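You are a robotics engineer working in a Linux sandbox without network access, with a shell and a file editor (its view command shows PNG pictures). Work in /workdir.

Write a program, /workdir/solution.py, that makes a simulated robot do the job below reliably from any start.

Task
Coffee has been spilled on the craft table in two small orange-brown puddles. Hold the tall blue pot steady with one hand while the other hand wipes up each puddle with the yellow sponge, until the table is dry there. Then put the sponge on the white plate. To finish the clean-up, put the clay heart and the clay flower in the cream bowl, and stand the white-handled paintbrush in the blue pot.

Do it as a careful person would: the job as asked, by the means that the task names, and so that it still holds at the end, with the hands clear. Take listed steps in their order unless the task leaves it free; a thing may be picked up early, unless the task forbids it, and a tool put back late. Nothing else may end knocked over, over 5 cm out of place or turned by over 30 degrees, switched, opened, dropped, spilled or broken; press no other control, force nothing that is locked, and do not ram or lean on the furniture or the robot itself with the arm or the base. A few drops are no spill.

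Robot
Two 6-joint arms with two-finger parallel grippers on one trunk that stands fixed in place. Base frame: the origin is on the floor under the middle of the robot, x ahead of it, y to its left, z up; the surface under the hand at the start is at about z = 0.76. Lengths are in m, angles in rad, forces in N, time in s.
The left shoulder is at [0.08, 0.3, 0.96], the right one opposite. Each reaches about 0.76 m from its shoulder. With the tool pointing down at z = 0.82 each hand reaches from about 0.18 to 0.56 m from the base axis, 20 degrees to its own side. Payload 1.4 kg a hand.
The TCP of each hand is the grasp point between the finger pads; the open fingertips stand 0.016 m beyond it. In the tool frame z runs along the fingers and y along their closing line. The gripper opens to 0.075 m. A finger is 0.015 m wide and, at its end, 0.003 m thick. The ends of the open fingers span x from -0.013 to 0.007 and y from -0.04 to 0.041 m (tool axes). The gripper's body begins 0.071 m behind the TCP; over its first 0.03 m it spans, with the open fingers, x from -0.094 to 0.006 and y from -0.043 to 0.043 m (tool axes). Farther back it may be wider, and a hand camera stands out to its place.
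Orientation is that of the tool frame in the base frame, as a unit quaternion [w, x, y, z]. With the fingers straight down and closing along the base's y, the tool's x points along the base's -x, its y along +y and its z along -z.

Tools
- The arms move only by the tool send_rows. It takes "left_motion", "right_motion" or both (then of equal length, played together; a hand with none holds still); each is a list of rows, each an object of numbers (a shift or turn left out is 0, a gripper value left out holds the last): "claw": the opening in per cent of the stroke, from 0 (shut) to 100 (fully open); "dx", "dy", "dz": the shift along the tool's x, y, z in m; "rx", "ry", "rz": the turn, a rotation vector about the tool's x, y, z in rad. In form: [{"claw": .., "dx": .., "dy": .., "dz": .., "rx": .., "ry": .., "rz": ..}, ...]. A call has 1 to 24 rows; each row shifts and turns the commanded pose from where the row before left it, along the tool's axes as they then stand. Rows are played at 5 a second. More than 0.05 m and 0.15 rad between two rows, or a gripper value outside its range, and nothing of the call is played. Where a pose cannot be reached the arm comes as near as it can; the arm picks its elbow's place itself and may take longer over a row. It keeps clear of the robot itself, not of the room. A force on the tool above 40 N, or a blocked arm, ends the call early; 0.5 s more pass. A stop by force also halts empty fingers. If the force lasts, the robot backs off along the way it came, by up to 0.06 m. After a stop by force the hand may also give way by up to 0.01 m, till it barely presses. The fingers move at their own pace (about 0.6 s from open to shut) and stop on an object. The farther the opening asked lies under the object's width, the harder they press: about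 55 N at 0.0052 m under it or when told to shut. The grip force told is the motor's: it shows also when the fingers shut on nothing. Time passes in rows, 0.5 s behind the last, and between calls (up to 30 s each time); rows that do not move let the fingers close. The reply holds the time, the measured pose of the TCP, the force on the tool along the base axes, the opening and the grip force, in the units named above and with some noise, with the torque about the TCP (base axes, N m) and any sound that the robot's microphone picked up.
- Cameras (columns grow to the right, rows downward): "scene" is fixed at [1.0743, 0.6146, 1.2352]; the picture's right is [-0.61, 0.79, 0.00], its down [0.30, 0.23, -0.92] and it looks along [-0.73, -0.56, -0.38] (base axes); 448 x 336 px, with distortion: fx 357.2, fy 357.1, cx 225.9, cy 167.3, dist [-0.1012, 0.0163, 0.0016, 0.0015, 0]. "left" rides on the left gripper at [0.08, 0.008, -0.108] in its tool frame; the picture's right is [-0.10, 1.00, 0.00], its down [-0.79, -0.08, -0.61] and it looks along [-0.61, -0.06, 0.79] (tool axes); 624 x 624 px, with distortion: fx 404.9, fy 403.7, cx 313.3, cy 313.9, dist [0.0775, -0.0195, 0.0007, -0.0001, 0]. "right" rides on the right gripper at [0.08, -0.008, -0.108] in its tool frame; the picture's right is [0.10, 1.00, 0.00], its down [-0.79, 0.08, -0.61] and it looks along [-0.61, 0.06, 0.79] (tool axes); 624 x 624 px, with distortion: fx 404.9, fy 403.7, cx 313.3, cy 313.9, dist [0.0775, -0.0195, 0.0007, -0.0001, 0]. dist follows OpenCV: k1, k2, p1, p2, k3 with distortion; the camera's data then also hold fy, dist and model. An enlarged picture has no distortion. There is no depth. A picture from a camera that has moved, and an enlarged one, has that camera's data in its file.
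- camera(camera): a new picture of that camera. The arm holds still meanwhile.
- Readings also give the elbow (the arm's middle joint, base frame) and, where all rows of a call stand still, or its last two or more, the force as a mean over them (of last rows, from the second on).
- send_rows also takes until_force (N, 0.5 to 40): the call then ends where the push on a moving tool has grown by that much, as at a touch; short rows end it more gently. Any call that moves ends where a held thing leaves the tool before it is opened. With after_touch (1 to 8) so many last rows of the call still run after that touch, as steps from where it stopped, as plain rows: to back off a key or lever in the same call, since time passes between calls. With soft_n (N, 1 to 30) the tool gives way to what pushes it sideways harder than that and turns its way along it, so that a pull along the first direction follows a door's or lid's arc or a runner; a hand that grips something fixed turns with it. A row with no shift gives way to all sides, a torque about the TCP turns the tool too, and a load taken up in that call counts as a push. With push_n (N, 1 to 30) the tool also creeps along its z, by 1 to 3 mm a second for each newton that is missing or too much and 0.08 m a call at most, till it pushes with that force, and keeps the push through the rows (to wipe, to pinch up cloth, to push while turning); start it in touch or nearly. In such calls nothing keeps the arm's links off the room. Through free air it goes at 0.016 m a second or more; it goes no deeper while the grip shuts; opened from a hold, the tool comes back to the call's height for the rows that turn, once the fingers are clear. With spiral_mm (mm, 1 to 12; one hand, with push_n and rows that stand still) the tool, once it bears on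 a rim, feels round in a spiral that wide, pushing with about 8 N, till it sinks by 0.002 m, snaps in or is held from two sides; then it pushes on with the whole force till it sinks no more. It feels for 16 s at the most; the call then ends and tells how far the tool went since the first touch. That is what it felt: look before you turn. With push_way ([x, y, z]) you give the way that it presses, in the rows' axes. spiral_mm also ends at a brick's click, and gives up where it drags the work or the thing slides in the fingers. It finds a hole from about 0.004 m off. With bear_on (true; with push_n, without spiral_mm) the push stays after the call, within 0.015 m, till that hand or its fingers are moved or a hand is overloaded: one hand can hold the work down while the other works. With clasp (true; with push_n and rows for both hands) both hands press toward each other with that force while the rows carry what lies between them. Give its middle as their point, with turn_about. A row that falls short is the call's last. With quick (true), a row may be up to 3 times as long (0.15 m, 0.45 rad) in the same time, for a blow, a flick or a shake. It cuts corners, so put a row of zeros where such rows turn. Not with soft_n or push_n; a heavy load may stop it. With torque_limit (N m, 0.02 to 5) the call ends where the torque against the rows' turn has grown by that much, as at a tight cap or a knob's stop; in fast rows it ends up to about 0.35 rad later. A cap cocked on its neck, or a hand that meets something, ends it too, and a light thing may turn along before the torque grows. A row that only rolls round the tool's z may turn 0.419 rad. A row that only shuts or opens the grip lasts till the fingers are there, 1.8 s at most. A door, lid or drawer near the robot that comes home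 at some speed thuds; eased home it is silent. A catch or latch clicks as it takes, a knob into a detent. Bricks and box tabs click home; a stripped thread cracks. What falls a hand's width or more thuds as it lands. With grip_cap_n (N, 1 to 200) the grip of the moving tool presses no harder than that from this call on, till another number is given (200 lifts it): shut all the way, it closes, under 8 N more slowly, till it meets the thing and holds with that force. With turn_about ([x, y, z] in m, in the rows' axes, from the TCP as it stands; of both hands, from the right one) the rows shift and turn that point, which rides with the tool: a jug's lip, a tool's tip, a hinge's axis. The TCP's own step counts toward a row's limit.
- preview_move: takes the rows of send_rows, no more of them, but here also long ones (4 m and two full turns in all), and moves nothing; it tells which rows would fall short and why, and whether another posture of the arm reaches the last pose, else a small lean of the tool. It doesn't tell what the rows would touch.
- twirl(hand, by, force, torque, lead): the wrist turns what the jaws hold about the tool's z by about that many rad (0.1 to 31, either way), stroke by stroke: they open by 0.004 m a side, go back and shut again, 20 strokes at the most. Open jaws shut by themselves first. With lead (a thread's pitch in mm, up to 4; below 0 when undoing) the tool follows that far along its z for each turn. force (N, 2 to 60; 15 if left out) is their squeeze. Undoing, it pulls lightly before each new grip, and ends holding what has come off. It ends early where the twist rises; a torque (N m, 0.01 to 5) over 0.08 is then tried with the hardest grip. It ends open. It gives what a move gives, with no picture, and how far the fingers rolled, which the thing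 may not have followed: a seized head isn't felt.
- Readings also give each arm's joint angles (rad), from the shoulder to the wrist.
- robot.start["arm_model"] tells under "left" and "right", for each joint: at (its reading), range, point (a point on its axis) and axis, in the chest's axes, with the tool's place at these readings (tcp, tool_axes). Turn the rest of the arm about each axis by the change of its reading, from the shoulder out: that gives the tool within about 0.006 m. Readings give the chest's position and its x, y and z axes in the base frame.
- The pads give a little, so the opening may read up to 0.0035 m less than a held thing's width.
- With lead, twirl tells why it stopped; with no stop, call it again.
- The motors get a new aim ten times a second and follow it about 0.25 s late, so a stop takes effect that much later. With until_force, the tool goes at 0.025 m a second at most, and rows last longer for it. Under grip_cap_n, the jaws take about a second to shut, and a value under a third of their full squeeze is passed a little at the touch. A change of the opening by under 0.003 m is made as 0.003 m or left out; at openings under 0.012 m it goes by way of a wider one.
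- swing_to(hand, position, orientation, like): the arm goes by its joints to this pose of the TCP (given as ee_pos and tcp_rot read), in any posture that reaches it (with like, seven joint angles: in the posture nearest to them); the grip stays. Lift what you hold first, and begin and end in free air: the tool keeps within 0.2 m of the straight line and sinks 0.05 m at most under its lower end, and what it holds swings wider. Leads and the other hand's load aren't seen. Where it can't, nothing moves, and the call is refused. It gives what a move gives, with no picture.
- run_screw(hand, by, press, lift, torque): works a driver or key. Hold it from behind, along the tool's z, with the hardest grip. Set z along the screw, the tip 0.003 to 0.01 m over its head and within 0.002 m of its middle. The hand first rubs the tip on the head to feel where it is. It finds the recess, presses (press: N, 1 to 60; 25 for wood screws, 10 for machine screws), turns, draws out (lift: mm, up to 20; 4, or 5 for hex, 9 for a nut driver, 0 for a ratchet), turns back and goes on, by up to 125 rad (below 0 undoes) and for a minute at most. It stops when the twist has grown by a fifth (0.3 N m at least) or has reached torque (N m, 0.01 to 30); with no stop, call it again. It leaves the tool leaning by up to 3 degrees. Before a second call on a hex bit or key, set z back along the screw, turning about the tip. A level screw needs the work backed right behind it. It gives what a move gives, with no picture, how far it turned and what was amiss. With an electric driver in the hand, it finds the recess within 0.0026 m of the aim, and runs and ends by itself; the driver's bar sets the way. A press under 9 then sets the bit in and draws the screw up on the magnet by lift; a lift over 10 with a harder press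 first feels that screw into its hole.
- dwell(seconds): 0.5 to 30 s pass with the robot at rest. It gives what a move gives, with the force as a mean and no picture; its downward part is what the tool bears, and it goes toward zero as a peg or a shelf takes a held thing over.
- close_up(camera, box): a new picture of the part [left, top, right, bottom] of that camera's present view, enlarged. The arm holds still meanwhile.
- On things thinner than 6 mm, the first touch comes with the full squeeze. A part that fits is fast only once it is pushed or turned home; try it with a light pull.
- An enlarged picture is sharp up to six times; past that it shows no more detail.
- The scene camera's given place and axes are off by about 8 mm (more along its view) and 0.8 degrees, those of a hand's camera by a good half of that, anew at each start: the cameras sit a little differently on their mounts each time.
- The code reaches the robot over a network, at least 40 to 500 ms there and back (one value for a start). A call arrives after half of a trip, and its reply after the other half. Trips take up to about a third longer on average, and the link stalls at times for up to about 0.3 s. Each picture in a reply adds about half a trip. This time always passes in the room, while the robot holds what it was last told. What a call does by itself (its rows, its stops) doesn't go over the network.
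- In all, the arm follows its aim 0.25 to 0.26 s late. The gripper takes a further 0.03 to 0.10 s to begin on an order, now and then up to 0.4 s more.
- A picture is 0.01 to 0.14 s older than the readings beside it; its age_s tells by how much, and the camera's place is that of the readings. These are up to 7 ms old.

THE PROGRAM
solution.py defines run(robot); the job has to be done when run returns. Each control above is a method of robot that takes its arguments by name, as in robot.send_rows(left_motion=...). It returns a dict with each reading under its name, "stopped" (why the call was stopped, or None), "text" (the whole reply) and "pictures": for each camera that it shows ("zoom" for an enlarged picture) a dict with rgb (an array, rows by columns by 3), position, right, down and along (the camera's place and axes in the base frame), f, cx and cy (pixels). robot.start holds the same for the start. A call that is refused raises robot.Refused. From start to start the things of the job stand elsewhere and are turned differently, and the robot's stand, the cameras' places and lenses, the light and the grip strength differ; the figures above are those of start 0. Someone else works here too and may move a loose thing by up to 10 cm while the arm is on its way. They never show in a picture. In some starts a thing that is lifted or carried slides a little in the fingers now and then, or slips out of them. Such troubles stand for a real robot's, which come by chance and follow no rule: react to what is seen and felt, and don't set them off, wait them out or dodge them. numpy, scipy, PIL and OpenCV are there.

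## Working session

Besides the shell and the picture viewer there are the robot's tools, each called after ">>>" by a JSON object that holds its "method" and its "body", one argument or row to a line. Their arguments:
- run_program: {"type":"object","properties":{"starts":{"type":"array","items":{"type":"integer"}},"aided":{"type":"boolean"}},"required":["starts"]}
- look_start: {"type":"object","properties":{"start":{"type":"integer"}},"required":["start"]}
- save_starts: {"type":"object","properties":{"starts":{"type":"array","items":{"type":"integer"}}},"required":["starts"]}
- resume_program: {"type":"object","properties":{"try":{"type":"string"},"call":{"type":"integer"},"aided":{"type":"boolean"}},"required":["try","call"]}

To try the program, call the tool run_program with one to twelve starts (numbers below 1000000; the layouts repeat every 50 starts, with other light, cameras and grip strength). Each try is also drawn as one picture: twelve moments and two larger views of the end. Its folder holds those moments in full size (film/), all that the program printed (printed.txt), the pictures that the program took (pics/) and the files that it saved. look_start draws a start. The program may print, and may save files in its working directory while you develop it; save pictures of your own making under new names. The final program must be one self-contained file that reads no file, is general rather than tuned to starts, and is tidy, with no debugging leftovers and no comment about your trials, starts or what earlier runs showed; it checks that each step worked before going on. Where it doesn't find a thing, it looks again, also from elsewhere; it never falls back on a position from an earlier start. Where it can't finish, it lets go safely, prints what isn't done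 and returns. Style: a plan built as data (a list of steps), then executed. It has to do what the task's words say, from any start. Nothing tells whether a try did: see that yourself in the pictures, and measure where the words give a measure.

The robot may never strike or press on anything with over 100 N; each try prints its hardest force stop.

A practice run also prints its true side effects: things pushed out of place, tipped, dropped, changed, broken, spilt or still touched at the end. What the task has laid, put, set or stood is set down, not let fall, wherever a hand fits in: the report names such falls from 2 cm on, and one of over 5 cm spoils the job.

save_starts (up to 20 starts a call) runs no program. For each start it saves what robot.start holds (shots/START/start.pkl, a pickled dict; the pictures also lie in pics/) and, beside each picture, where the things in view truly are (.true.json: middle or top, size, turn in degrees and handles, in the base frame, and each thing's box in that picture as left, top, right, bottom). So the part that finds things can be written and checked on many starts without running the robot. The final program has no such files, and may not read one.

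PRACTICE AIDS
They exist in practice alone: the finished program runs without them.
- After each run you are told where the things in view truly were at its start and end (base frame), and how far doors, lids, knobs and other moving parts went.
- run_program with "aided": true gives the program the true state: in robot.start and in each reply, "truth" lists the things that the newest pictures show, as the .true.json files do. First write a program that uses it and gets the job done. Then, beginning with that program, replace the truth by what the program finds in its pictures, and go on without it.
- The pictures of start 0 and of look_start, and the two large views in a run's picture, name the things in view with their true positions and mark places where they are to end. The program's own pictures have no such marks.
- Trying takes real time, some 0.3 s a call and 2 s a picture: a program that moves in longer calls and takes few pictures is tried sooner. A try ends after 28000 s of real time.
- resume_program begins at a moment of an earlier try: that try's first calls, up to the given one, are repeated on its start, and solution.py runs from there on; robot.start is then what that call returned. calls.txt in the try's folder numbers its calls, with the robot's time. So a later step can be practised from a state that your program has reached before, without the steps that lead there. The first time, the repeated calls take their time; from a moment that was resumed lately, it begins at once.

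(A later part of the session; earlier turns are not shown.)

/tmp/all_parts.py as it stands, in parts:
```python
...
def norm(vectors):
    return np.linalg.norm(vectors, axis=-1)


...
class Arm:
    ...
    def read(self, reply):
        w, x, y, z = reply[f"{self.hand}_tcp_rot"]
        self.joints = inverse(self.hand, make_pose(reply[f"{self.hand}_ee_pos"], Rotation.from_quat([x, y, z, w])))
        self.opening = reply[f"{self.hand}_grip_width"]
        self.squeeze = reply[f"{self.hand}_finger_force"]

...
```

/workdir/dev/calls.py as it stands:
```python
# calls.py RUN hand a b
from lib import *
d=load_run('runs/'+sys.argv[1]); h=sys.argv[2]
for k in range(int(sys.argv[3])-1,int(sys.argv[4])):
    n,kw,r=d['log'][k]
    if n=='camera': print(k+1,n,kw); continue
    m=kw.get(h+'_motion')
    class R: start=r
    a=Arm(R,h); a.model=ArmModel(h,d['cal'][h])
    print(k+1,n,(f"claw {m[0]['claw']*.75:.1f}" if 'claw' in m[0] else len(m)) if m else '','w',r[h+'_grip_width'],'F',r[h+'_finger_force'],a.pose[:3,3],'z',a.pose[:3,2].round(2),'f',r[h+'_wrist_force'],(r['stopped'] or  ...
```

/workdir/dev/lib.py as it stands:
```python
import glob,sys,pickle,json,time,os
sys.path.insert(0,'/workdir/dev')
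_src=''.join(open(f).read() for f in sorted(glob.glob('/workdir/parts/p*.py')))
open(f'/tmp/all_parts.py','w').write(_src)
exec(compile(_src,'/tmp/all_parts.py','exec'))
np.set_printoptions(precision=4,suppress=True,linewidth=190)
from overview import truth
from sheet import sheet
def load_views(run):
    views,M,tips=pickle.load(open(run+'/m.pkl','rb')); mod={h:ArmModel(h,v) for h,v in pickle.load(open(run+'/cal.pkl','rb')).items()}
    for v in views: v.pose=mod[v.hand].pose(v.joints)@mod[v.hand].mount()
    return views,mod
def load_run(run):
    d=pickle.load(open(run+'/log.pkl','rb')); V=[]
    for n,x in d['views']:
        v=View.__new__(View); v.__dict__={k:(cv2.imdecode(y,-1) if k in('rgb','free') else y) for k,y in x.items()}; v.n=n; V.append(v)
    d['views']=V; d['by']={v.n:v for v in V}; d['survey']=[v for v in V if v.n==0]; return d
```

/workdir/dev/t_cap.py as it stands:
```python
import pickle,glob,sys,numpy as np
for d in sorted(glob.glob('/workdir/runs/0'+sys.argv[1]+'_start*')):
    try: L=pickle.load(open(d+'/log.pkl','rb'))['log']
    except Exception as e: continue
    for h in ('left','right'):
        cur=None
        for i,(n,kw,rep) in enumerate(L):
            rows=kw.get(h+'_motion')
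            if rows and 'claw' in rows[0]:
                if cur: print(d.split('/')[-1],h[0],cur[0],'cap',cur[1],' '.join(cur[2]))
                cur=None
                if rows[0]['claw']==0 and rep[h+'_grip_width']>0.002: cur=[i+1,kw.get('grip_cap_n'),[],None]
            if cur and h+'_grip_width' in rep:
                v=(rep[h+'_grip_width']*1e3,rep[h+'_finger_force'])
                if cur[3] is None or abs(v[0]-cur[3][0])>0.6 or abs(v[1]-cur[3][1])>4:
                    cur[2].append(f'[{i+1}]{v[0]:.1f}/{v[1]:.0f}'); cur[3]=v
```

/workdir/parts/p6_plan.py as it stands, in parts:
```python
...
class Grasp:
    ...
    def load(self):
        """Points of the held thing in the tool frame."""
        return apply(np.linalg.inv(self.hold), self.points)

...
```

```bash
cd /workdir && python3 dev/t_cap.py 27 | sort -k5,5n -s | cut -c1-150 | grep -v "cap 8.5"; sed -n '/STEP put the clay heart/,/STEP stand/p' runs/027_start153/trace.txt | grep -v "flower(-\?0.0\|slide miss" | cut -c1-150
```

```text
027_start150 r 47 cap 20 [47]7.6/16 [71]7.2/22
027_start153 r 50 cap 20 [50]6.5/35
027_start156 r 49 cap 20 [49]7.1/42
027_start157 r 48 cap 20 [48]7.9/25
027_start162 r 51 cap 20 [51]13.6/21
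027_start162 r 70 cap 20 [70]6.5/36
027_start167 r 48 cap 20 [48]7.5/40
027_start170 r 63 cap 20 [63]6.6/44
027_start173 r 50 cap 20 [50]8.6/19
027_start177 r 51 cap 20 [51]7.0/40
027_start180 r 49 cap 20 [49]6.7/38
027_start186 r 48 cap 20 [48]7.0/26
027_start188 r 51 cap 20 [51]7.0/18
027_start150 r 104 cap 30 [104]54.4/26
027_start153 r 108 cap 30 [108]52.6/27 [109]0.0/2
027_start153 r 124 cap 30 [124]54.4/28 [127]28.1/0 [128]0.0/0
027_start153 r 147 cap 30 [147]51.1/26
027_start156 r 103 cap 30 [103]54.3/30 [105]49.6/28
027_start157 r 106 cap 30 [106]50.5/28
027_start162 r 128 cap 30 [128]56.1/30
027_start167 r 106 cap 30 [106]54.2/30
027_start170 r 121 cap 30 [121]54.2/27
027_start173 r 113 cap 30 [113]54.4/29
027_start177 r 108 cap 30 [108]54.1/31
027_start180 r 110 cap 30 [110]56.2/30
027_start186 r 106 cap 30 [106]50.6/28 [114]49.3/25
027_start188 r 111 cap 30 [111]54.2/28
027_start150 r 131 cap 200 [131]52.8/55
027_start150 r 160 cap 200 [160]6.0/56
027_start153 r 194 cap 200 [194]58.7/50
027_start153 r 225 cap 200 [225]6.1/50
027_start156 r 128 cap 200 [128]53.2/51
027_start156 r 155 cap 200 [155]6.0/52
027_start157 r 131 cap 200 [131]53.1/56
027_start157 r 158 cap 200 [158]5.9/56
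027_start162 r 166 cap 200 [166]52.7/51
027_start162 r 194 cap 200 [194]6.1/51
027_start167 r 133 cap 200 [133]58.9/52
027_start167 r 163 cap 200 [163]6.1/52
027_start170 r 146 cap 200 [146]53.0/53
027_start170 r 171 cap 200 [171]6.2/53
027_start173 r 141 cap 200 [141]52.9/50
027_start173 r 168 cap 200 [168]6.1/51
027_start177 r 135 cap 200 [135]52.8/52
027_start177 r 162 cap 200 [162]6.1/52
027_start180 r 150 cap 200 [150]53.5/51
027_start180 r 177 cap 200 [177]6.2/51
027_start186 r 133 cap 200 [133]58.6/57
027_start186 r 162 cap 200 [162]5.8/57
027_start188 r 139 cap 200 [139]61.5/58
027_start188 r 168 cap 200 [168]5.8/58
027_start188 r 189 cap 200 [189]6.1/58
[96] STEP put the clay heart in the bowl
[97] grasp heart right w52 tilt20 c2.2 [ 0.01  -0.001]
[100]    see heart(0.590,-0.225,180) s0.94 v1.00
[105]    see heart(0.591,-0.228,180) s0.94 v1.00
[108]    held w52.6 F26.8
[109]    inhand heart [18. -5. 51.] tilt 0 1 w 0.0 at [ 0.572 -0.222  0.766]
put the clay heart in the bowl: stopped in row 9 (right hand): the held thing left the tool; the commanded pose is now the measured one
[112]    see heart(0.572,-0.222,-154) s0.96 v1.00
[113] grasp heart right w54 tilt20 c2.4 [0.004 0.003]
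[116]    see heart(0.572,-0.222,-154) s0.96 v1.00
[121]    see heart(0.573,-0.224,-153) s0.93 v1.00
[124]    held w54.4 F28.4
[125]    inhand heart [-0. -1.  0.] tilt 1 1 w 0.0544 at [ 0.548 -0.205  0.838]
[127]    inhand heart [-63. -30. 133.] tilt 179 7 w 0.0281 at [ 0.51  -0.314  0.766]
put the clay heart in the bowl: stopped in row 12 (right hand): the held thing left the tool; the commanded pose is now the measured one
[130]    see heart(0.333,-0.343,-59) s0.44 v1.00
[132]    see heart(0.356,-0.436,-96) s0.42 v0.98
[134]    see heart(0.328,-0.360,-48) s0.46 v0.98
[136]    see heart(0.349,-0.429,-104) s0.45 v0.96
[138]    see heart(0.510,-0.314,-169) s0.99 v0.98
[139] grasp heart right w50 tilt10 c1.9 [-0.004  0.006]
[142]    see heart(0.510,-0.312,-169) s0.94 v1.00
[145]    see heart(0.510,-0.310,-170) s0.93 v1.00
[147]    held w51.1 F26.2
[148]    inhand heart [2. 0. 1.] tilt 178 2 w 0.0511 at [ 0.493 -0.328  0.837]
[150]    inhand heart [5. 3. 2.] tilt 168 11 w 0.0511 at [ 0.383 -0.375  0.857]
[151]    see bowl(0.391,-0.383,0) s0.78 v0.61
[153]    see bowl(0.392,-0.382,0) s0.69 v0.63
[155]    see bowl(0.396,-0.383,0) s0.72 v0.61
[164]    see heart(0.386,-0.383,120) s0.81 v1.00
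[164] STEP put the clay flower in the bowl
[165] grasp flower right w51 tilt40 c3.1 [ 0.017 -0.011]
[169]    see flower(0.554,-0.019,91) s0.66 v0.97
[173]    see flower(0.554,-0.018,90) s0.51 v1.00
[173]    see flower(0.551,-0.017,153) s0.50 v1.00
[175]    TRUTH moved flower [ 0.558 -0.022  0.777] [ 0.553 -0.042  0.777] 131.0 0
put the clay flower in the bowl: the fingers did not get round the flower
[179]    see pot(0.564,-0.121,0) s1.06 v1.00
[181]    see flower(0.551,-0.041,132) s0.79 v0.99
[183]    see brush(0.407,-0.185,-156) s0.99 v1.00
[184] grasp flower right w57 tilt45 c3.1 [0.022 0.019]
[187]    see flower(0.554,-0.043,135) s0.68 v0.94
[191]    see flower(0.555,-0.040,139) s0.74 v0.29
[191]    see flower(0.477,0.012,-41) s0.38 v0.72
[194]    held w58.7 F49.9
[195]    inhand flower [ 2. -1.  3.] tilt 2 1 w 0.0587 at [ 0.518 -0.035  0.844]
[199]    see bowl(0.393,-0.377,0) s0.77 v0.75
[201]    see bowl(0.394,-0.377,0) s0.62 v0.58
[203]    see bowl(0.397,-0.377,0) s0.63 v0.40
[213]    see flower(0.395,-0.380,176) s0.58 v1.00
[213] STEP stand the paintbrush in the pot
```

```bash
cd /workdir && sed -n '/STEP hold the pot/,/STEP put the sponge/p' runs/027_start162/trace.txt | cut -c1-150; echo; sed -n '/STEP stand/,$p' runs/027_start170/trace.txt | cut -c1-150 | tail -24
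```

```text
[42] STEP hold the pot steady
[43] grasp pot right w5 tilt-10 c0.0 [-0.034 -0.007]
[46]    see pot(0.391,-0.072,0) s1.12 v0.73
[49]    see pot(0.393,-0.073,0) s1.10 v0.62
hold the pot steady: the fingers did not get round the pot
[56]    see pot(0.390,-0.080,0) s1.10 v1.00
[58]    see flower(0.608,-0.093,-106) s0.85 v1.00
[58]    see flower(-0.042,0.001,174) s0.50 v1.00
[58]    see flower(-0.040,-0.014,-162) s0.49 v1.00
[58]    see flower(-0.015,-0.017,141) s0.51 v1.00
[58]    see flower(-0.018,-0.021,-83) s0.50 v1.00
[58]    see flower(-0.010,-0.018,105) s0.57 v1.00
[58]    see flower(-0.001,-0.016,127) s0.60 v1.00
[58]    see flower(0.014,-0.017,-91) s0.60 v1.00
[58]    see flower(0.009,-0.011,170) s0.61 v1.00
[58]    see flower(0.021,-0.003,-55) s0.60 v1.00
[58]    see flower(0.020,0.003,-37) s0.57 v1.00
[58]    see flower(0.019,0.009,-19) s0.54 v1.00
[58]    see flower(0.006,0.007,176) s0.57 v1.00
[58]    see flower(0.000,0.006,-145) s0.58 v1.00
[58]    see flower(0.003,0.015,-114) s0.55 v1.00
[58]    see flower(-0.006,0.017,-97) s0.58 v1.00
[58]    see flower(-0.019,0.021,-129) s0.53 v1.00
[58]    see flower(-0.028,0.016,-107) s0.52 v1.00
[60]    see brush(0.483,-0.239,17) s0.86 v1.00
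[60] grasp pot right w5 tilt25 c0.1 [ 0.005 -0.033]
[62]    see pot(0.397,-0.072,0) s1.08 v1.00
[65]    see pot(0.400,-0.072,0) s1.11 v0.82
[70]    TRUTH moved pot [ 0.39  -0.075  0.808] [ 0.398 -0.072  0.809] 149.0 2
[70]    held w6.5 F36.3
[70] STEP wipe the puddles dry
[77]    inhand sponge [ 2.  5. -6.] tilt None 4 w 0.0473 at [0.505 0.003 0.777]
[78]    inhand sponge [-1.  1. -2.] tilt None 2 w 0.0473 at [0.52  0.017 0.776]
[83]    wet 0
[96]    wet 0
[96] STEP let go of the pot
[100] STEP put the sponge on the plate

[162] STEP stand the paintbrush in the pot
[163] grasp brush right w7 tilt0 c0.1 [0.033 0.   ]
[166]    see brush(0.350,-0.141,76) s1.09 v0.78
[169]    see brush(0.350,-0.140,76) s1.11 v0.73
[171]    held w6.2 F53.2
[172]    inhand brush [ 2. -1.  2.] tilt 1 1 w 0.0062 at [ 0.344 -0.154  0.833]
[173]    inhand brush [ 5. -1. -2.] tilt 71 71 w 0.0062 at [ 0.52  -0.099  0.986]
[177]    rod 0.83 -1 0.83
[177]    see pot(0.527,-0.107,0) s0.99 v1.00
[179]    see pot(0.527,-0.107,0) s0.89 v1.00
[181]    see pot(0.527,-0.107,0) s0.87 v1.00
[182]      slide miss [1.6 0.9 3.8]
[183]      slide miss [1.3 0.3 8.3]
[185]      slide miss [ 0.4  0.9 -1.6]
[186]    TRUTH moved brush [ 0.534 -0.105  0.857] [ 0.55  -0.098  0.845] -2.0 114
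[191]    brush score 0.48
[193]    brush score 0.52
[195]    brush score 0.47
[197]    brush score 0.5
stand the paintbrush in the pot: the brush is not seen in its place
[199]    see pot(0.530,-0.092,0) s0.82 v1.00
[201]    brush score 0.88
[201] STEP take the hands clear
All done.
```

```bash
cd /workdir && cat > dev/t_pot.py <<'EOF'
import pickle,glob,sys,numpy as np,re
out=[]
for d in sorted(glob.glob('/workdir/runs/0*_start*')):
    if d.split('/')[-1]<'019': continue
    try: L=pickle.load(open(d+'/log.pkl','rb'))['log']
    except Exception as e: continue
    P=[t for n,kw,rep in L for t in rep.get('truth') or [] if t.get('name')=='brush pot' and 'centre' in t]
    if not P: continue
    g=re.findall(r'grasp pot \w+ w5 (tilt\S+)',open(d+'/trace.txt').read())
    out.append((abs((P[-1]['yaw']-P[0]['yaw']+180)%360-180),max(t.get('tilt',0) for t in P),round(np.linalg.norm(np.subtract(P[-1]['centre'],P[0]['centre']))*1e3),d.split('/')[-1],g))
print(len(out),np.percentile([o[0] for o in out],[50,75,90]),np.percentile([o[1] for o in out],[50,75,90]))
for o in sorted(out)[-10:]: print(o)
for o in sorted(out,key=lambda o:o[1])[-6:]: print(o)
EOF
python3 dev/t_pot.py
```

```text
50 [3.  5.  7.1] [2. 3. 3.]
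(6.0, 2, 4, '027_start186', ['tilt15'])
(6.0, 2, 6, '020_start24', ['tilt10'])
(6.0, 3, 5, '020_start56', ['tilt10'])
(7.0, 3, 5, '020_start59', ['tilt15'])
(7.0, 3, 6, '027_start167', ['tilt10'])
(8.0, 2, 6, '027_start156', ['tilt10'])
(9.0, 2, 6, '020_start36', ['tilt15'])
(11.0, 2, 8, '019_start17', ['tilt15'])
(14.0, 3, 8, '027_start162', ['tilt-10', 'tilt25'])
(15.0, 3, 8, '021_start131', ['tilt25'])
(1.0, 3, 4, '021_start122', ['tilt20'])
(15.0, 3, 8, '021_start131', ['tilt25'])
(3.0, 3, 3, '027_start153', ['tilt30'])
(14.0, 3, 8, '027_start162', ['tilt-10', 'tilt25'])
(7.0, 3, 6, '027_start167', ['tilt10'])
(0.0, 3, 6, '027_start188', ['tilt25'])
```

>>> {"method": "run_program", "body": {
  "starts": [151,152,154,155,158,159,160,161,163,164,165,166],
  "aided": true
}}

```text
start 151: the program ran to its end; ended at 434 s after 190 calls; force stops 0; side effects: none; picture: runs/028_start151/film.png
truly, at the start (base frame, m): brush pot middle [0.469, -0.256, 0.808], turned -110.0 degrees; sponge middle [0.498, 0.09, 0.776]; side plate middle [0.544, 0.375, 0.77], turned -92.0 degrees; clay heart middle [0.64, -0.275, 0.766], turned 180.0 degrees; cereal bowl middle [0.467, -0.471, 0.794], turned 133.0 degrees; clay flower middle [0.613, -0.138, 0.777], turned -165.0 degrees; flat paintbrush middle [0.417, -0.33, 0.764], turned 179.0 degrees; brush pot top [0.469, -0.256, 0.764], turned -110.0 degrees
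truly, at the end (base frame, m): brush pot middle [0.471, -0.255, 0.808], turned -107.0 degrees; sponge middle [0.543, 0.375, 0.782]; side plate middle [0.544, 0.375, 0.77], turned -92.0 degrees; clay heart middle [0.467, -0.471, 0.774], turned -118.0 degrees; cereal bowl middle [0.467, -0.473, 0.794], turned 133.0 degrees; clay flower middle [0.473, -0.475, 0.798], turned 132.0 degrees; flat paintbrush middle [0.485, -0.27, 0.845], turned -46.0 degrees; brush pot top [0.471, -0.255, 0.764], turned -107.0 degrees; right table drawer middle [0.579, -0.39, 0.653], slid to 0.0 (shut 0.0, open 0.33)
truly, parts that move: left table drawer slides from 0 (shut) to 330 (open) mm: 0 at the start, 0 to 0 on the way, 0 at the end; right table drawer slides from 0 (shut) to 330 (open) mm: 0 at the start, 0 to 0 on the way, 0 at the end; silver bottle flip lid turns from 0 (shut) to 150 (open) degrees: -0 at the start, -0 to -0 on the way, -0 at the end; raw sienna bottle flip lid turns from 0 (shut) to 150 (open) degrees: 0 at the start, 0 to 0 on the way, 0 at the end
All done.
cpu 45 MB 392

start 152: the program ran to its end; ended at 360 s after 188 calls; force stops 0; side effects: none; picture: runs/028_start152/film.png
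truly, at the start (base frame, m): brush pot middle [0.467, -0.101, 0.808], turned -35.0 degrees; sponge middle [0.463, 0.148, 0.776]; side plate middle [0.492, 0.347, 0.77], turned 157.0 degrees; clay heart middle [0.59, -0.225, 0.766], turned 180.0 degrees; cereal bowl middle [0.518, -0.438, 0.794], turned 139.0 degrees; clay flower middle [0.57, -0.067, 0.777], turned -178.0 degrees; flat paintbrush middle [0.358, -0.163, 0.764], turned -86.0 degrees; brush pot top [0.467, -0.101, 0.764], turned -35.0 degrees
truly, at the end (base frame, m): brush pot middle [0.465, -0.102, 0.808], turned -32.0 degrees; sponge middle [0.491, 0.349, 0.782]; side plate middle [0.492, 0.347, 0.77], turned 157.0 degrees; cereal bowl middle [0.518, -0.438, 0.794], turned 139.0 degrees; clay flower middle [0.519, -0.439, 0.798], turned -167.0 degrees; flat paintbrush middle [0.472, -0.082, 0.845], turned 57.0 degrees; brush pot top [0.465, -0.102, 0.764], turned -32.0 degrees; right table drawer middle [0.529, -0.34, 0.653], slid to 0.0 (shut 0.0, open 0.33); red paint dish middle [0.55, -0.63, 0.773], turned 180.0 degrees; fine paintbrush middle [0.43, -0.733, 0.764], turned -89.0 degrees
truly, parts that move: left table drawer slides from 0 (shut) to 330 (open) mm: 0 at the start, 0 to 0 on the way, 0 at the end; right table drawer slides from 0 (shut) to 330 (open) mm: 0 at the start, 0 to 0 on the way, 0 at the end; silver bottle flip lid turns from 0 (shut) to 150 (open) degrees: -0 at the start, -0 to -0 on the way, -0 at the end; raw sienna bottle flip lid turns from 0 (shut) to 150 (open) degrees: 0 at the start, 0 to 0 on the way, 0 at the end; snow white bottle flip lid turns from 0 (shut) to 150 (open) degrees: -0 at the start, -0 to -0 on the way, -0 at the end
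All done.
cpu 43 MB 397

start 154: the program ran to its end; ended at 459 s after 228 calls; force stops 0; side effects: none; picture: runs/028_start154/film.png
truly, at the start (base frame, m): brush pot middle [0.472, -0.16, 0.808], turned 76.0 degrees; sponge middle [0.481, 0.134, 0.776]; side plate middle [0.465, 0.313, 0.77], turned -169.0 degrees; clay heart middle [0.64, -0.225, 0.766], turned 180.0 degrees; cereal bowl middle [0.487, -0.366, 0.794], turned 86.0 degrees; clay flower middle [0.631, -0.13, 0.777], turned 180.0 degrees; flat paintbrush middle [0.563, -0.124, 0.764], turned 88.0 degrees; brush pot top [0.472, -0.16, 0.764], turned 76.0 degrees
truly, at the end (base frame, m): brush pot middle [0.472, -0.16, 0.808], turned 76.0 degrees; sponge middle [0.463, 0.309, 0.782]; side plate middle [0.465, 0.313, 0.77], turned -169.0 degrees; clay heart middle [0.488, -0.365, 0.774], turned -106.0 degrees; cereal bowl middle [0.487, -0.366, 0.794], turned 86.0 degrees; clay flower middle [0.491, -0.369, 0.798], turned 132.0 degrees; flat paintbrush middle [0.466, -0.181, 0.845], turned -102.0 degrees; brush pot top [0.472, -0.16, 0.764], turned 76.0 degrees; right table drawer middle [0.579, -0.34, 0.653], slid to 0.0 (shut 0.0, open 0.33); left table drawer middle [0.58, 0.38, 0.653], slid to 0.0 (shut 0.0, open 0.33)
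truly, parts that move: left table drawer slides from 0 (shut) to 330 (open) mm: 0 at the start, 0 to 0 on the way, 0 at the end; right table drawer slides from 0 (shut) to 330 (open) mm: 0 at the start, 0 to 0 on the way, 0 at the end; silver bottle flip lid turns from 0 (shut) to 150 (open) degrees: -0 at the start, -0 to -0 on the way, -0 at the end; raw sienna bottle flip lid turns from 0 (shut) to 150 (open) degrees: 0 at the start, 0 to 0 on the way, 0 at the end; snow white bottle flip lid turns from 0 (shut) to 150 (open) degrees: -0 at the start, -0 to -0 on the way, -0 at the end
put the clay flower in the bowl: the fingers did not get round the flower
All done.
cpu 51 MB 397

start 155: the program ran to its end; ended at 465 s after 213 calls; force stops 0; side effects: none; picture: runs/028_start155/film.png
truly, at the start (base frame, m): brush pot middle [0.468, -0.198, 0.808], turned -176.0 degrees; sponge middle [0.501, 0.108, 0.776]; side plate middle [0.462, 0.295, 0.77], turned -6.0 degrees; clay heart middle [0.64, -0.275, 0.766], turned 180.0 degrees; cereal bowl middle [0.562, -0.506, 0.794], turned -74.0 degrees; clay flower middle [0.601, -0.165, 0.777], turned 85.0 degrees; flat paintbrush middle [0.499, -0.297, 0.764], turned 153.0 degrees; brush pot top [0.468, -0.198, 0.764], turned -176.0 degrees
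truly, at the end (base frame, m): brush pot middle [0.5, -0.178, 0.808], turned -174.0 degrees; sponge middle [0.462, 0.294, 0.782]; side plate middle [0.462, 0.295, 0.77], turned -6.0 degrees; cereal bowl middle [0.562, -0.506, 0.794], turned -74.0 degrees; clay flower middle [0.564, -0.503, 0.798], turned -28.0 degrees; flat paintbrush middle [0.498, -0.198, 0.845], turned -95.0 degrees; brush pot top [0.5, -0.178, 0.764], turned -174.0 degrees; right table drawer middle [0.579, -0.39, 0.653], slid to 0.0 (shut 0.0, open 0.33)
truly, parts that move: left table drawer slides from 0 (shut) to 330 (open) mm: 0 at the start, 0 to 0 on the way, 0 at the end; right table drawer slides from 0 (shut) to 330 (open) mm: 0 at the start, 0 to 0 on the way, 0 at the end; silver bottle flip lid turns from 0 (shut) to 150 (open) degrees: -0 at the start, -0 to -0 on the way, -0 at the end; raw sienna bottle flip lid turns from 0 (shut) to 150 (open) degrees: 0 at the start, 0 to 0 on the way, 0 at the end; snow white bottle flip lid turns from 0 (shut) to 150 (open) degrees: -0 at the start, -0 to -0 on the way, -0 at the end
stand the paintbrush in the pot: the brush is not seen where it was
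All done.
cpu 49 MB 400

start 158: the program ran to its end; ended at 443 s after 195 calls; force stops 0; side effects: none; picture: runs/028_start158/film.png
truly, at the start (base frame, m): brush pot middle [0.52, -0.106, 0.808], turned -37.0 degrees; sponge middle [0.548, 0.14, 0.776]; side plate middle [0.581, 0.423, 0.77], turned -53.0 degrees; clay heart middle [0.683, -0.211, 0.766], turned -38.0 degrees; cereal bowl middle [0.561, -0.377, 0.794], turned 166.0 degrees; clay flower middle [0.665, -0.065, 0.777], turned -114.0 degrees; flat paintbrush middle [0.472, -0.222, 0.764], turned 27.0 degrees; brush pot top [0.52, -0.106, 0.764], turned -37.0 degrees
truly, at the end (base frame, m): brush pot middle [0.521, -0.103, 0.808], turned -40.0 degrees; sponge middle [0.585, 0.423, 0.782]; side plate middle [0.581, 0.423, 0.77], turned -53.0 degrees; cereal bowl middle [0.561, -0.377, 0.794], turned 166.0 degrees; clay flower middle [0.565, -0.376, 0.798], turned 163.0 degrees; flat paintbrush middle [0.541, -0.106, 0.845], turned -4.0 degrees; brush pot top [0.521, -0.103, 0.764], turned -40.0 degrees
truly, parts that move: left table drawer slides from 0 (shut) to 330 (open) mm: 0 at the start, 0 to 0 on the way, 0 at the end; right table drawer slides from 0 (shut) to 330 (open) mm: 0 at the start, 0 to 0 on the way, 0 at the end; raw sienna bottle flip lid turns from 0 (shut) to 150 (open) degrees: 0 at the start, 0 to 0 on the way, 0 at the end; silver bottle flip lid turns from 0 (shut) to 150 (open) degrees: -0 at the start, -0 to -0 on the way, -0 at the end
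stand the paintbrush in the pot: the brush is not seen where it was
All done.
cpu 43 MB 400

start 159: the program ran to its end; ended at 432 s after 190 calls; force stops 0; side effects: none; picture: runs/028_start159/film.png
truly, at the start (base frame, m): brush pot middle [0.523, -0.221, 0.808], turned 170.0 degrees; sponge middle [0.498, 0.14, 0.776]; side plate middle [0.58, 0.352, 0.77], turned 170.0 degrees; clay heart middle [0.627, -0.273, 0.766], turned 140.0 degrees; cereal bowl middle [0.525, -0.424, 0.794], turned -4.0 degrees; clay flower middle [0.616, -0.074, 0.777], turned 82.0 degrees; flat paintbrush middle [0.403, -0.25, 0.764], turned -91.0 degrees; brush pot top [0.523, -0.221, 0.764], turned 170.0 degrees; fine paintbrush middle [0.48, -0.733, 0.764], turned -89.0 degrees
truly, at the end (base frame, m): brush pot middle [0.521, -0.223, 0.808], turned 166.0 degrees; sponge middle [0.582, 0.353, 0.782]; side plate middle [0.58, 0.352, 0.77], turned 170.0 degrees; clay heart middle [0.532, -0.419, 0.774], turned 161.0 degrees; cereal bowl middle [0.525, -0.424, 0.794], turned -4.0 degrees; clay flower middle [0.527, -0.428, 0.797], turned 59.0 degrees; flat paintbrush middle [0.53, -0.205, 0.845], turned 61.0 degrees; brush pot top [0.521, -0.223, 0.764], turned 166.0 degrees; right table drawer middle [0.579, -0.34, 0.653], slid to 0.0 (shut 0.0, open 0.33)
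truly, parts that move: left table drawer slides from 0 (shut) to 330 (open) mm: 0 at the start, 0 to 0 on the way, 0 at the end; right table drawer slides from 0 (shut) to 330 (open) mm: 0 at the start, 0 to 0 on the way, 0 at the end; silver bottle flip lid turns from 0 (shut) to 150 (open) degrees: -0 at the start, -0 to -0 on the way, -0 at the end; raw sienna bottle flip lid turns from 0 (shut) to 150 (open) degrees: 0 at the start, 0 to 0 on the way, 0 at the end
All done.
cpu 40 MB 389

start 160: the program ran to its end; ended at 461 s after 202 calls; force stops 0; side effects: none; picture: runs/028_start160/film.png
truly, at the start (base frame, m): brush pot middle [0.481, -0.109, 0.808], turned -20.0 degrees; sponge middle [0.486, 0.131, 0.776]; side plate middle [0.546, 0.418, 0.77], turned 158.0 degrees; clay heart middle [0.642, -0.196, 0.766], turned 163.0 degrees; cereal bowl middle [0.479, -0.376, 0.794], turned -24.0 degrees; clay flower middle [0.617, -0.08, 0.777], turned 131.0 degrees; flat paintbrush middle [0.397, -0.152, 0.764], turned -83.0 degrees; brush pot top [0.481, -0.109, 0.764], turned -20.0 degrees
truly, at the end (base frame, m): brush pot middle [0.481, -0.108, 0.808], turned -18.0 degrees; sponge middle [0.547, 0.418, 0.782]; side plate middle [0.546, 0.418, 0.77], turned 158.0 degrees; clay heart middle [0.486, -0.378, 0.774], turned 107.0 degrees; cereal bowl middle [0.479, -0.376, 0.794], turned -24.0 degrees; clay flower middle [0.481, -0.379, 0.798], turned 62.0 degrees; flat paintbrush middle [0.473, -0.088, 0.845], turned 105.0 degrees; brush pot top [0.481, -0.108, 0.764], turned -18.0 degrees; right table drawer middle [0.579, -0.34, 0.653], slid to 0.0 (shut 0.0, open 0.33); red paint dish middle [0.6, -0.63, 0.773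], turned 180.0 degrees
truly, parts that move: left table drawer slides from 0 (shut) to 330 (open) mm: 0 at the start, 0 to 0 on the way, 0 at the end; right table drawer slides from 0 (shut) to 330 (open) mm: 0 at the start, 0 to 0 on the way, 0 at the end; silver bottle flip lid turns from 0 (shut) to 150 (open) degrees: -0 at the start, -0 to -0 on the way, -0 at the end; raw sienna bottle flip lid turns from 0 (shut) to 150 (open) degrees: 0 at the start, 0 to 0 on the way, 0 at the end; snow white bottle flip lid turns from 0 (shut) to 150 (open) degrees: -0 at the start, -0 to -0 on the way, -0 at the end
put the clay flower in the bowl: stopped in row 7 (right hand): the held thing left the tool; the commanded pose is now the measured one
All done.
cpu 46 MB 382

start 161: the program ran to its end; ended at 426 s after 182 calls; force stops 0; side effects: none; picture: runs/028_start161/film.png
truly, at the start (base frame, m): brush pot middle [0.378, -0.087, 0.808], turned 12.0 degrees; sponge middle [0.448, 0.14, 0.776]; side plate middle [0.431, 0.319, 0.77], turned -62.0 degrees; clay heart middle [0.54, -0.198, 0.766], turned 167.0 degrees; cereal bowl middle [0.472, -0.425, 0.794], turned -176.0 degrees; clay flower middle [0.563, -0.077, 0.777], turned 140.0 degrees; flat paintbrush middle [0.351, -0.231, 0.764], turned -115.0 degrees; brush pot top [0.378, -0.087, 0.764], turned 12.0 degrees
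truly, at the end (base frame, m): brush pot middle [0.379, -0.089, 0.808], turned 8.0 degrees; sponge middle [0.431, 0.32, 0.782]; side plate middle [0.431, 0.319, 0.77], turned -62.0 degrees; clay heart middle [0.472, -0.426, 0.774], turned -166.0 degrees; cereal bowl middle [0.472, -0.425, 0.794], turned -176.0 degrees; clay flower middle [0.474, -0.428, 0.798], turned 58.0 degrees; flat paintbrush middle [0.362, -0.076, 0.845], turned 145.0 degrees; brush pot top [0.379, -0.089, 0.764], turned 8.0 degrees; right table drawer middle [0.529, -0.34, 0.653], slid to 0.0 (shut 0.0, open 0.33); red paint dish middle [0.55, -0.63, 0.773], turned 180.0 degrees
truly, parts that move: left table drawer slides from 0 (shut) to 330 (open) mm: 0 at the start, 0 to 0 on the way, 0 at the end; right table drawer slides from 0 (shut) to 330 (open) mm: 0 at the start, 0 to 0 on the way, 0 at the end; silver bottle flip lid turns from 0 (shut) to 150 (open) degrees: -0 at the start, -0 to -0 on the way, -0 at the end; raw sienna bottle flip lid turns from 0 (shut) to 150 (open) degrees: 0 at the start, 0 to 0 on the way, 0 at the end; snow white bottle flip lid turns from 0 (shut) to 150 (open) degrees: -0 at the start, -0 to -0 on the way, -0 at the end
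All done.
cpu 47 MB 399

start 163: the program ran to its end; ended at 433 s after 216 calls; force stops 0; side effects: none; picture: runs/028_start163/film.png
truly, at the start (base frame, m): brush pot middle [0.544, -0.135, 0.808], turned 77.0 degrees; sponge middle [0.549, 0.126, 0.776]; side plate middle [0.478, 0.426, 0.77], turned 5.0 degrees; clay heart middle [0.69, -0.225, 0.766], turned 180.0 degrees; cereal bowl middle [0.515, -0.345, 0.794], turned 80.0 degrees; clay flower middle [0.679, -0.022, 0.777], turned -74.0 degrees; flat paintbrush middle [0.537, -0.218, 0.764], turned 180.0 degrees; brush pot top [0.544, -0.135, 0.764], turned 77.0 degrees
truly, at the end (base frame, m): brush pot middle [0.548, -0.13, 0.808], turned 68.0 degrees; sponge middle [0.478, 0.428, 0.782]; side plate middle [0.478, 0.426, 0.77], turned 5.0 degrees; clay heart middle [0.517, -0.347, 0.774], turned 133.0 degrees; cereal bowl middle [0.515, -0.346, 0.794], turned 80.0 degrees; clay flower middle [0.511, -0.343, 0.798], turned -135.0 degrees; flat paintbrush middle [0.549, -0.151, 0.845], turned -91.0 degrees; brush pot top [0.548, -0.13, 0.764], turned 68.0 degrees
truly, parts that move: left table drawer slides from 0 (shut) to 330 (open) mm: 0 at the start, 0 to 0 on the way, 0 at the end; right table drawer slides from 0 (shut) to 330 (open) mm: 0 at the start, 0 to 0 on the way, 0 at the end; silver bottle flip lid turns from 0 (shut) to 150 (open) degrees: -0 at the start, -0 to -0 on the way, -0 at the end; raw sienna bottle flip lid turns from 0 (shut) to 150 (open) degrees: 0 at the start, 0 to 0 on the way, 0 at the end
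All done.
cpu 51 MB 395

start 164: the program ran to its end; ended at 406 s after 198 calls; force stops 1, the hardest at 40 N; side effects: none; picture: runs/028_start164/film.png
truly, at the start (base frame, m): brush pot middle [0.401, -0.111, 0.808], turned -155.0 degrees; sponge middle [0.433, 0.151, 0.776]; side plate middle [0.538, 0.349, 0.77], turned -8.0 degrees; clay heart middle [0.569, -0.166, 0.766], turned 104.0 degrees; cereal bowl middle [0.557, -0.359, 0.794], turned 176.0 degrees; clay flower middle [0.552, -0.064, 0.777], turned 176.0 degrees; flat paintbrush middle [0.323, -0.246, 0.764], turned -85.0 degrees; brush pot top [0.401, -0.111, 0.764], turned -155.0 degrees
truly, at the end (base frame, m): brush pot middle [0.4, -0.112, 0.808], turned -155.0 degrees; sponge middle [0.536, 0.349, 0.782]; side plate middle [0.538, 0.349, 0.77], turned -8.0 degrees; cereal bowl middle [0.557, -0.359, 0.794], turned 176.0 degrees; clay flower middle [0.559, -0.357, 0.798], turned -152.0 degrees; flat paintbrush middle [0.413, -0.095, 0.845], turned 62.0 degrees; brush pot top [0.4, -0.112, 0.764], turned -155.0 degrees; right table drawer middle [0.529, -0.34, 0.653], slid to 0.0 (shut 0.0, open 0.33); left table drawer middle [0.53, 0.38, 0.653], slid to 0.0 (shut 0.0, open 0.33); red paint dish middle [0.55, -0.63, 0.773], turned 180.0 degrees; fine paintbrush middle [0.43, -0.733, 0.764], turned -89.0 degrees
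truly, parts that move: left table drawer slides from 0 (shut) to 330 (open) mm: 0 at the start, 0 to 0 on the way, 0 at the end; right table drawer slides from 0 (shut) to 330 (open) mm: 0 at the start, 0 to 0 on the way, 0 at the end; silver bottle flip lid turns from 0 (shut) to 150 (open) degrees: -0 at the start, -0 to -0 on the way, -0 at the end; raw sienna bottle flip lid turns from 0 (shut) to 150 (open) degrees: 0 at the start, 0 to 0 on the way, 0 at the end; snow white bottle flip lid turns from 0 (shut) to 150 (open) degrees: -0 at the start, -0 to -0 on the way, -0 at the end
stand the paintbrush in the pot: the fingers did not get round the brush
All done.
cpu 47 MB 394

start 165: the program ran to its end; ended at 395 s after 189 calls; force stops 0; side effects: none; picture: runs/028_start165/film.png
truly, at the start (base frame, m): brush pot middle [0.477, -0.147, 0.808], turned -130.0 degrees; sponge middle [0.548, 0.09, 0.776]; side plate middle [0.481, 0.259, 0.77], turned -4.0 degrees; clay heart middle [0.69, -0.275, 0.766], turned 180.0 degrees; cereal bowl middle [0.455, -0.416, 0.794], turned -88.0 degrees; clay flower middle [0.647, -0.117, 0.777], turned -3.0 degrees; flat paintbrush middle [0.476, -0.244, 0.764], turned 15.0 degrees; brush pot top [0.477, -0.147, 0.764], turned -130.0 degrees
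truly, at the end (base frame, m): brush pot middle [0.545, -0.13, 0.808], turned -131.0 degrees; sponge middle [0.48, 0.258, 0.782]; side plate middle [0.481, 0.259, 0.77], turned -4.0 degrees; cereal bowl middle [0.456, -0.417, 0.794], turned -88.0 degrees; clay flower middle [0.46, -0.414, 0.798], turned -57.0 degrees; flat paintbrush middle [0.553, -0.151, 0.846], turned -52.0 degrees; brush pot top [0.545, -0.13, 0.764], turned -131.0 degrees
truly, parts that move: left table drawer slides from 0 (shut) to 330 (open) mm: 0 at the start, 0 to 0 on the way, 0 at the end; right table drawer slides from 0 (shut) to 330 (open) mm: 0 at the start, 0 to 0 on the way, 0 at the end; raw sienna bottle flip lid turns from 0 (shut) to 150 (open) degrees: 0 at the start, 0 to 0 on the way, 0 at the end; snow white bottle flip lid turns from 0 (shut) to 150 (open) degrees: -0 at the start, -0 to -0 on the way, -0 at the end
hold the pot steady: the pot is not seen where it was
All done.
cpu 43 MB 397

start 166: the program ran to its end; ended at 502 s after 222 calls; force stops 0; side effects: none; picture: runs/028_start166/film.png
truly, at the start (base frame, m): brush pot middle [0.586, -0.099, 0.808], turned 167.0 degrees; sponge middle [0.545, 0.156, 0.776]; side plate middle [0.614, 0.373, 0.77], turned 64.0 degrees; clay heart middle [0.63, -0.274, 0.766], turned -139.0 degrees; cereal bowl middle [0.63, -0.413, 0.794], turned -78.0 degrees; clay flower middle [0.681, -0.13, 0.777], turned 180.0 degrees; flat paintbrush middle [0.446, -0.202, 0.764], turned -87.0 degrees; brush pot top [0.586, -0.099, 0.764], turned 167.0 degrees
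truly, at the end (base frame, m): brush pot middle [0.498, -0.137, 0.808], turned 172.0 degrees; sponge middle [0.611, 0.375, 0.782]; side plate middle [0.614, 0.373, 0.77], turned 64.0 degrees; cereal bowl middle [0.63, -0.413, 0.794], turned -79.0 degrees; clay flower middle [0.635, -0.414, 0.798], turned 130.0 degrees; flat paintbrush middle [0.519, -0.14, 0.845], turned -7.0 degrees; brush pot top [0.498, -0.137, 0.764], turned 172.0 degrees
truly, parts that move: left table drawer slides from 0 (shut) to 330 (open) mm: 0 at the start, 0 to 0 on the way, 0 at the end; right table drawer slides from 0 (shut) to 330 (open) mm: 0 at the start, 0 to 0 on the way, 0 at the end; silver bottle flip lid turns from 0 (shut) to 150 (open) degrees: -0 at the start, -0 to -0 on the way, -0 at the end; raw sienna bottle flip lid turns from 0 (shut) to 150 (open) degrees: 0 at the start, 0 to 0 on the way, 0 at the end
stand the paintbrush in the pot: the brush has swivelled in the fingers
stand the paintbrush in the pot: the pot is not seen where it was
All done.
cpu 49 MB 382
```

```bash
cd /workdir && t(){ echo "== $1"; sed -n "/STEP $2/,/STEP $3/p" runs/$1/trace.txt | grep -v "flower(-\?0.0\|slide miss" | cut -c1-150; }; t 028_start164 stand take; t 028_start154 "put the clay flower" stand; t 028_start155 stand take; python3 dev/calls.py 028_start164 right 155 168 | cut -c1-220
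```

```text
== 028_start164
[149] STEP stand the paintbrush in the pot
[150] grasp brush right w7 tilt-5 c0.1 [0.034 0.   ]
[153]    see brush(0.320,-0.251,-85) s1.13 v0.73
[156]    see brush(0.322,-0.252,-86) s1.15 v0.66
[161]    TRUTH moved brush [ 0.323 -0.246  0.764] [ 0.317 -0.246  0.764] -86.0 0
stand the paintbrush in the pot: the fingers did not get round the brush
[165]    see pot(0.398,-0.115,0) s1.10 v1.00
[167]    see brush(0.312,-0.251,-85) s0.99 v0.95
[168] grasp brush right w7 tilt-5 c0.1 [0.034 0.   ]
[170]    see brush(0.314,-0.251,-85) s1.10 v0.72
[173]    see brush(0.315,-0.252,-86) s1.14 v0.67
[178]    TRUTH moved brush [ 0.317 -0.246  0.764] [ 0.311 -0.247  0.764] -85.0 0
[178]    held w6.0 F54.4
[179]    inhand brush [3. 2. 4.] tilt 1 0 w 0.006 at [ 0.313 -0.235  0.834]
[180]    inhand brush [ 7. -3.  1.] tilt 61 60 w 0.006 at [ 0.375 -0.153  0.936]
[182]    inhand brush [ 9.  1. -1.] tilt 83 82 w 0.006 at [ 0.401 -0.113  0.965]
[183]    rod 0.88 2 0.88
[183]    see pot(0.400,-0.117,0) s1.02 v1.00
[185]    see pot(0.398,-0.117,0) s0.96 v1.00
[187]    see pot(0.398,-0.117,0) s0.98 v1.00
[191]    TRUTH moved brush [ 0.406 -0.111  0.857] [ 0.413 -0.095  0.845] 62.0 59
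[196]    brush score 0.68
[196] STEP take the hands clear
== 028_start154
[126] STEP put the clay flower in the bowl
[127] grasp flower right w52 tilt30 c2.1 [ 0.026 -0.015]
[131]    see flower(0.628,-0.132,-178) s0.71 v1.00
[136]    see flower(0.630,-0.134,-179) s0.60 v0.95
put the clay flower in the bowl: the fingers did not get round the flower
[140]    see pot(0.472,-0.164,0) s1.09 v1.00
[142]    see flower(0.628,-0.132,-178) s0.75 v1.00
[145]    see brush(0.559,-0.122,88) s0.91 v1.00
[148] grasp flower right w57 tilt30 c2.4 [0.02 0.02]
[150]    see flower(0.627,-0.131,-178) s0.68 v1.00
[153]    see flower(0.627,-0.132,-178) s0.67 v0.97
[156]    held w58.7 F58.4
[157]    inhand flower [-3. -0.  2.] tilt 2 2 w 0.0587 at [ 0.604 -0.153  0.848]
[160]    see bowl(0.485,-0.368,0) s0.98 v0.60
[162]    see bowl(0.486,-0.368,0) s0.79 v0.50
[164]    see bowl(0.487,-0.366,0) s0.69 v0.53
[171]    see flower(0.488,-0.370,134) s0.58 v1.00
[171] STEP stand the paintbrush in the pot
== 028_start155
[153] STEP stand the paintbrush in the pot
[154] REARRANGE brush
[154] grasp brush right w7 tilt-5 c0.1 [ 0.021 -0.   ]
[157]    see brush(0.493,-0.297,152) s1.01 v1.00
[158]    TRUTH moved brush [ 0.499 -0.297  0.764] [ 0.465 -0.247  0.764] 154.0 0
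[160]    see brush(0.504,-0.291,154) s0.01 v0.94
[160]    see brush(0.425,-0.231,155) s0.77 v0.51
stand the paintbrush in the pot: the brush is not seen where it was
[164]    see brush(0.460,-0.246,153) s1.02 v1.00
[165] REARRANGE brush
[165] grasp pot right w5 tilt10 c0.0 [-0.015 -0.03 ]
[168]    see pot(0.468,-0.194,0) s1.09 v0.93
[171]    see pot(0.470,-0.195,0) s1.13 v0.72
[173]    held w7.1 F40.8
[175]    TRUTH moved pot [ 0.468 -0.195  0.809] [ 0.491 -0.188  0.809] -174.0 2
[176]    TRUTH moved pot [ 0.491 -0.188  0.809] [ 0.498 -0.181  0.81 ] -174.0 3
[181]    see pot(0.501,-0.183,0) s1.08 v1.00
[182] grasp brush right w7 tilt40 c0.4 [ 0.056 -0.   ]
[184]    see brush(0.465,-0.250,153) s0.99 v1.00
[187]    see brush(0.466,-0.252,153) s1.10 v0.72
[192]    held w6.0 F52.7
[193]    inhand brush [6. 2. 0.] tilt 2 1 w 0.006 at [ 0.426 -0.23   0.837]
[195]    inhand brush [ 3. -2.  0.] tilt 106 103 w 0.006 at [ 0.512 -0.185  1.037]
[198]    rod 0.97 -2 0.97
[198]    see pot(0.501,-0.176,0) s1.04 v1.00
[200]    see pot(0.501,-0.176,0) s0.97 v1.00
[202]    see pot(0.501,-0.176,0) s0.89 v1.00
[207]    TRUTH moved brush [ 0.504 -0.18   0.856] [ 0.498 -0.198  0.845] -95.0 121
[211]    brush score 0.77
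[211] STEP take the hands clear
155 send_rows 1 w 0.0332 F 0.1 [ 0.322  -0.2856  0.8025] z [-0.01  0.08 -1.  ] f [-0.8, -0.1, 1.3]  []
156 camera {'camera': 'right'}
157 send_rows 3 w 0.0332 F 0.4 [ 0.323  -0.2853  0.7813] z [-0.01  0.08 -1.  ] f [2.0, -1.5, 5.3]  []
158 send_rows 1 w 0.0334 F 0.3 [ 0.323  -0.2848  0.7813] z [-0.01  0.09 -1.  ] f [-1.1, -1.5, 7.0]  []
159 send_rows 1 w 0.0334 F 0.3 [ 0.3232 -0.2845  0.781 ] z [-0.01  0.09 -1.  ] f [1.3, -2.1, 11.5]  []
160 send_rows 1 w 0.0334 F 1.0 [ 0.3231 -0.2845  0.7808] z [-0.01  0.09 -1.  ] f [-0.6, -2.5, 12.2]  []
161 send_rows claw 0.0 w 0.0144 F 0.1 [ 0.3163 -0.2848  0.7818] z [-0.03  0.09 -1.  ] f [0.9, -0.5, 0.6] stopped in row 1 (right hand): the force on the to []
162 send_rows claw 33.0 w 0.0332 F 0.0 [ 0.3177 -0.2851  0.7818] z [-0.03  0.09 -1.  ] f [-0.7, -0.3, 1.0]  []
163 send_rows 9 w 0.0332 F 0.1 [ 0.32   -0.2742  0.8513] z [-0.01  0.09 -1.  ] f [0.6, -0.3, -2.5]  []
164 send_rows 13 w 0.0332 F 0.1 [ 0.3599 -0.1306  1.0139] z [ 0.21  0.12 -0.97] f [-3.2, -1.8, -4.7]  []
165 camera {'camera': 'right'}
166 send_rows 7 w 0.0332 F 0.1 [ 0.3167 -0.2261  1.0036] z [ 0.01  0.   -1.  ] f [2.6, 0.8, 1.0]  []
167 camera {'camera': 'right'}
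168 send_rows 15 w 0.0332 F 0.3 [ 0.3009 -0.3593  0.9805] z [ 0.1  -0.03 -0.99] f [1.0, 0.5, 1.3]  []
```

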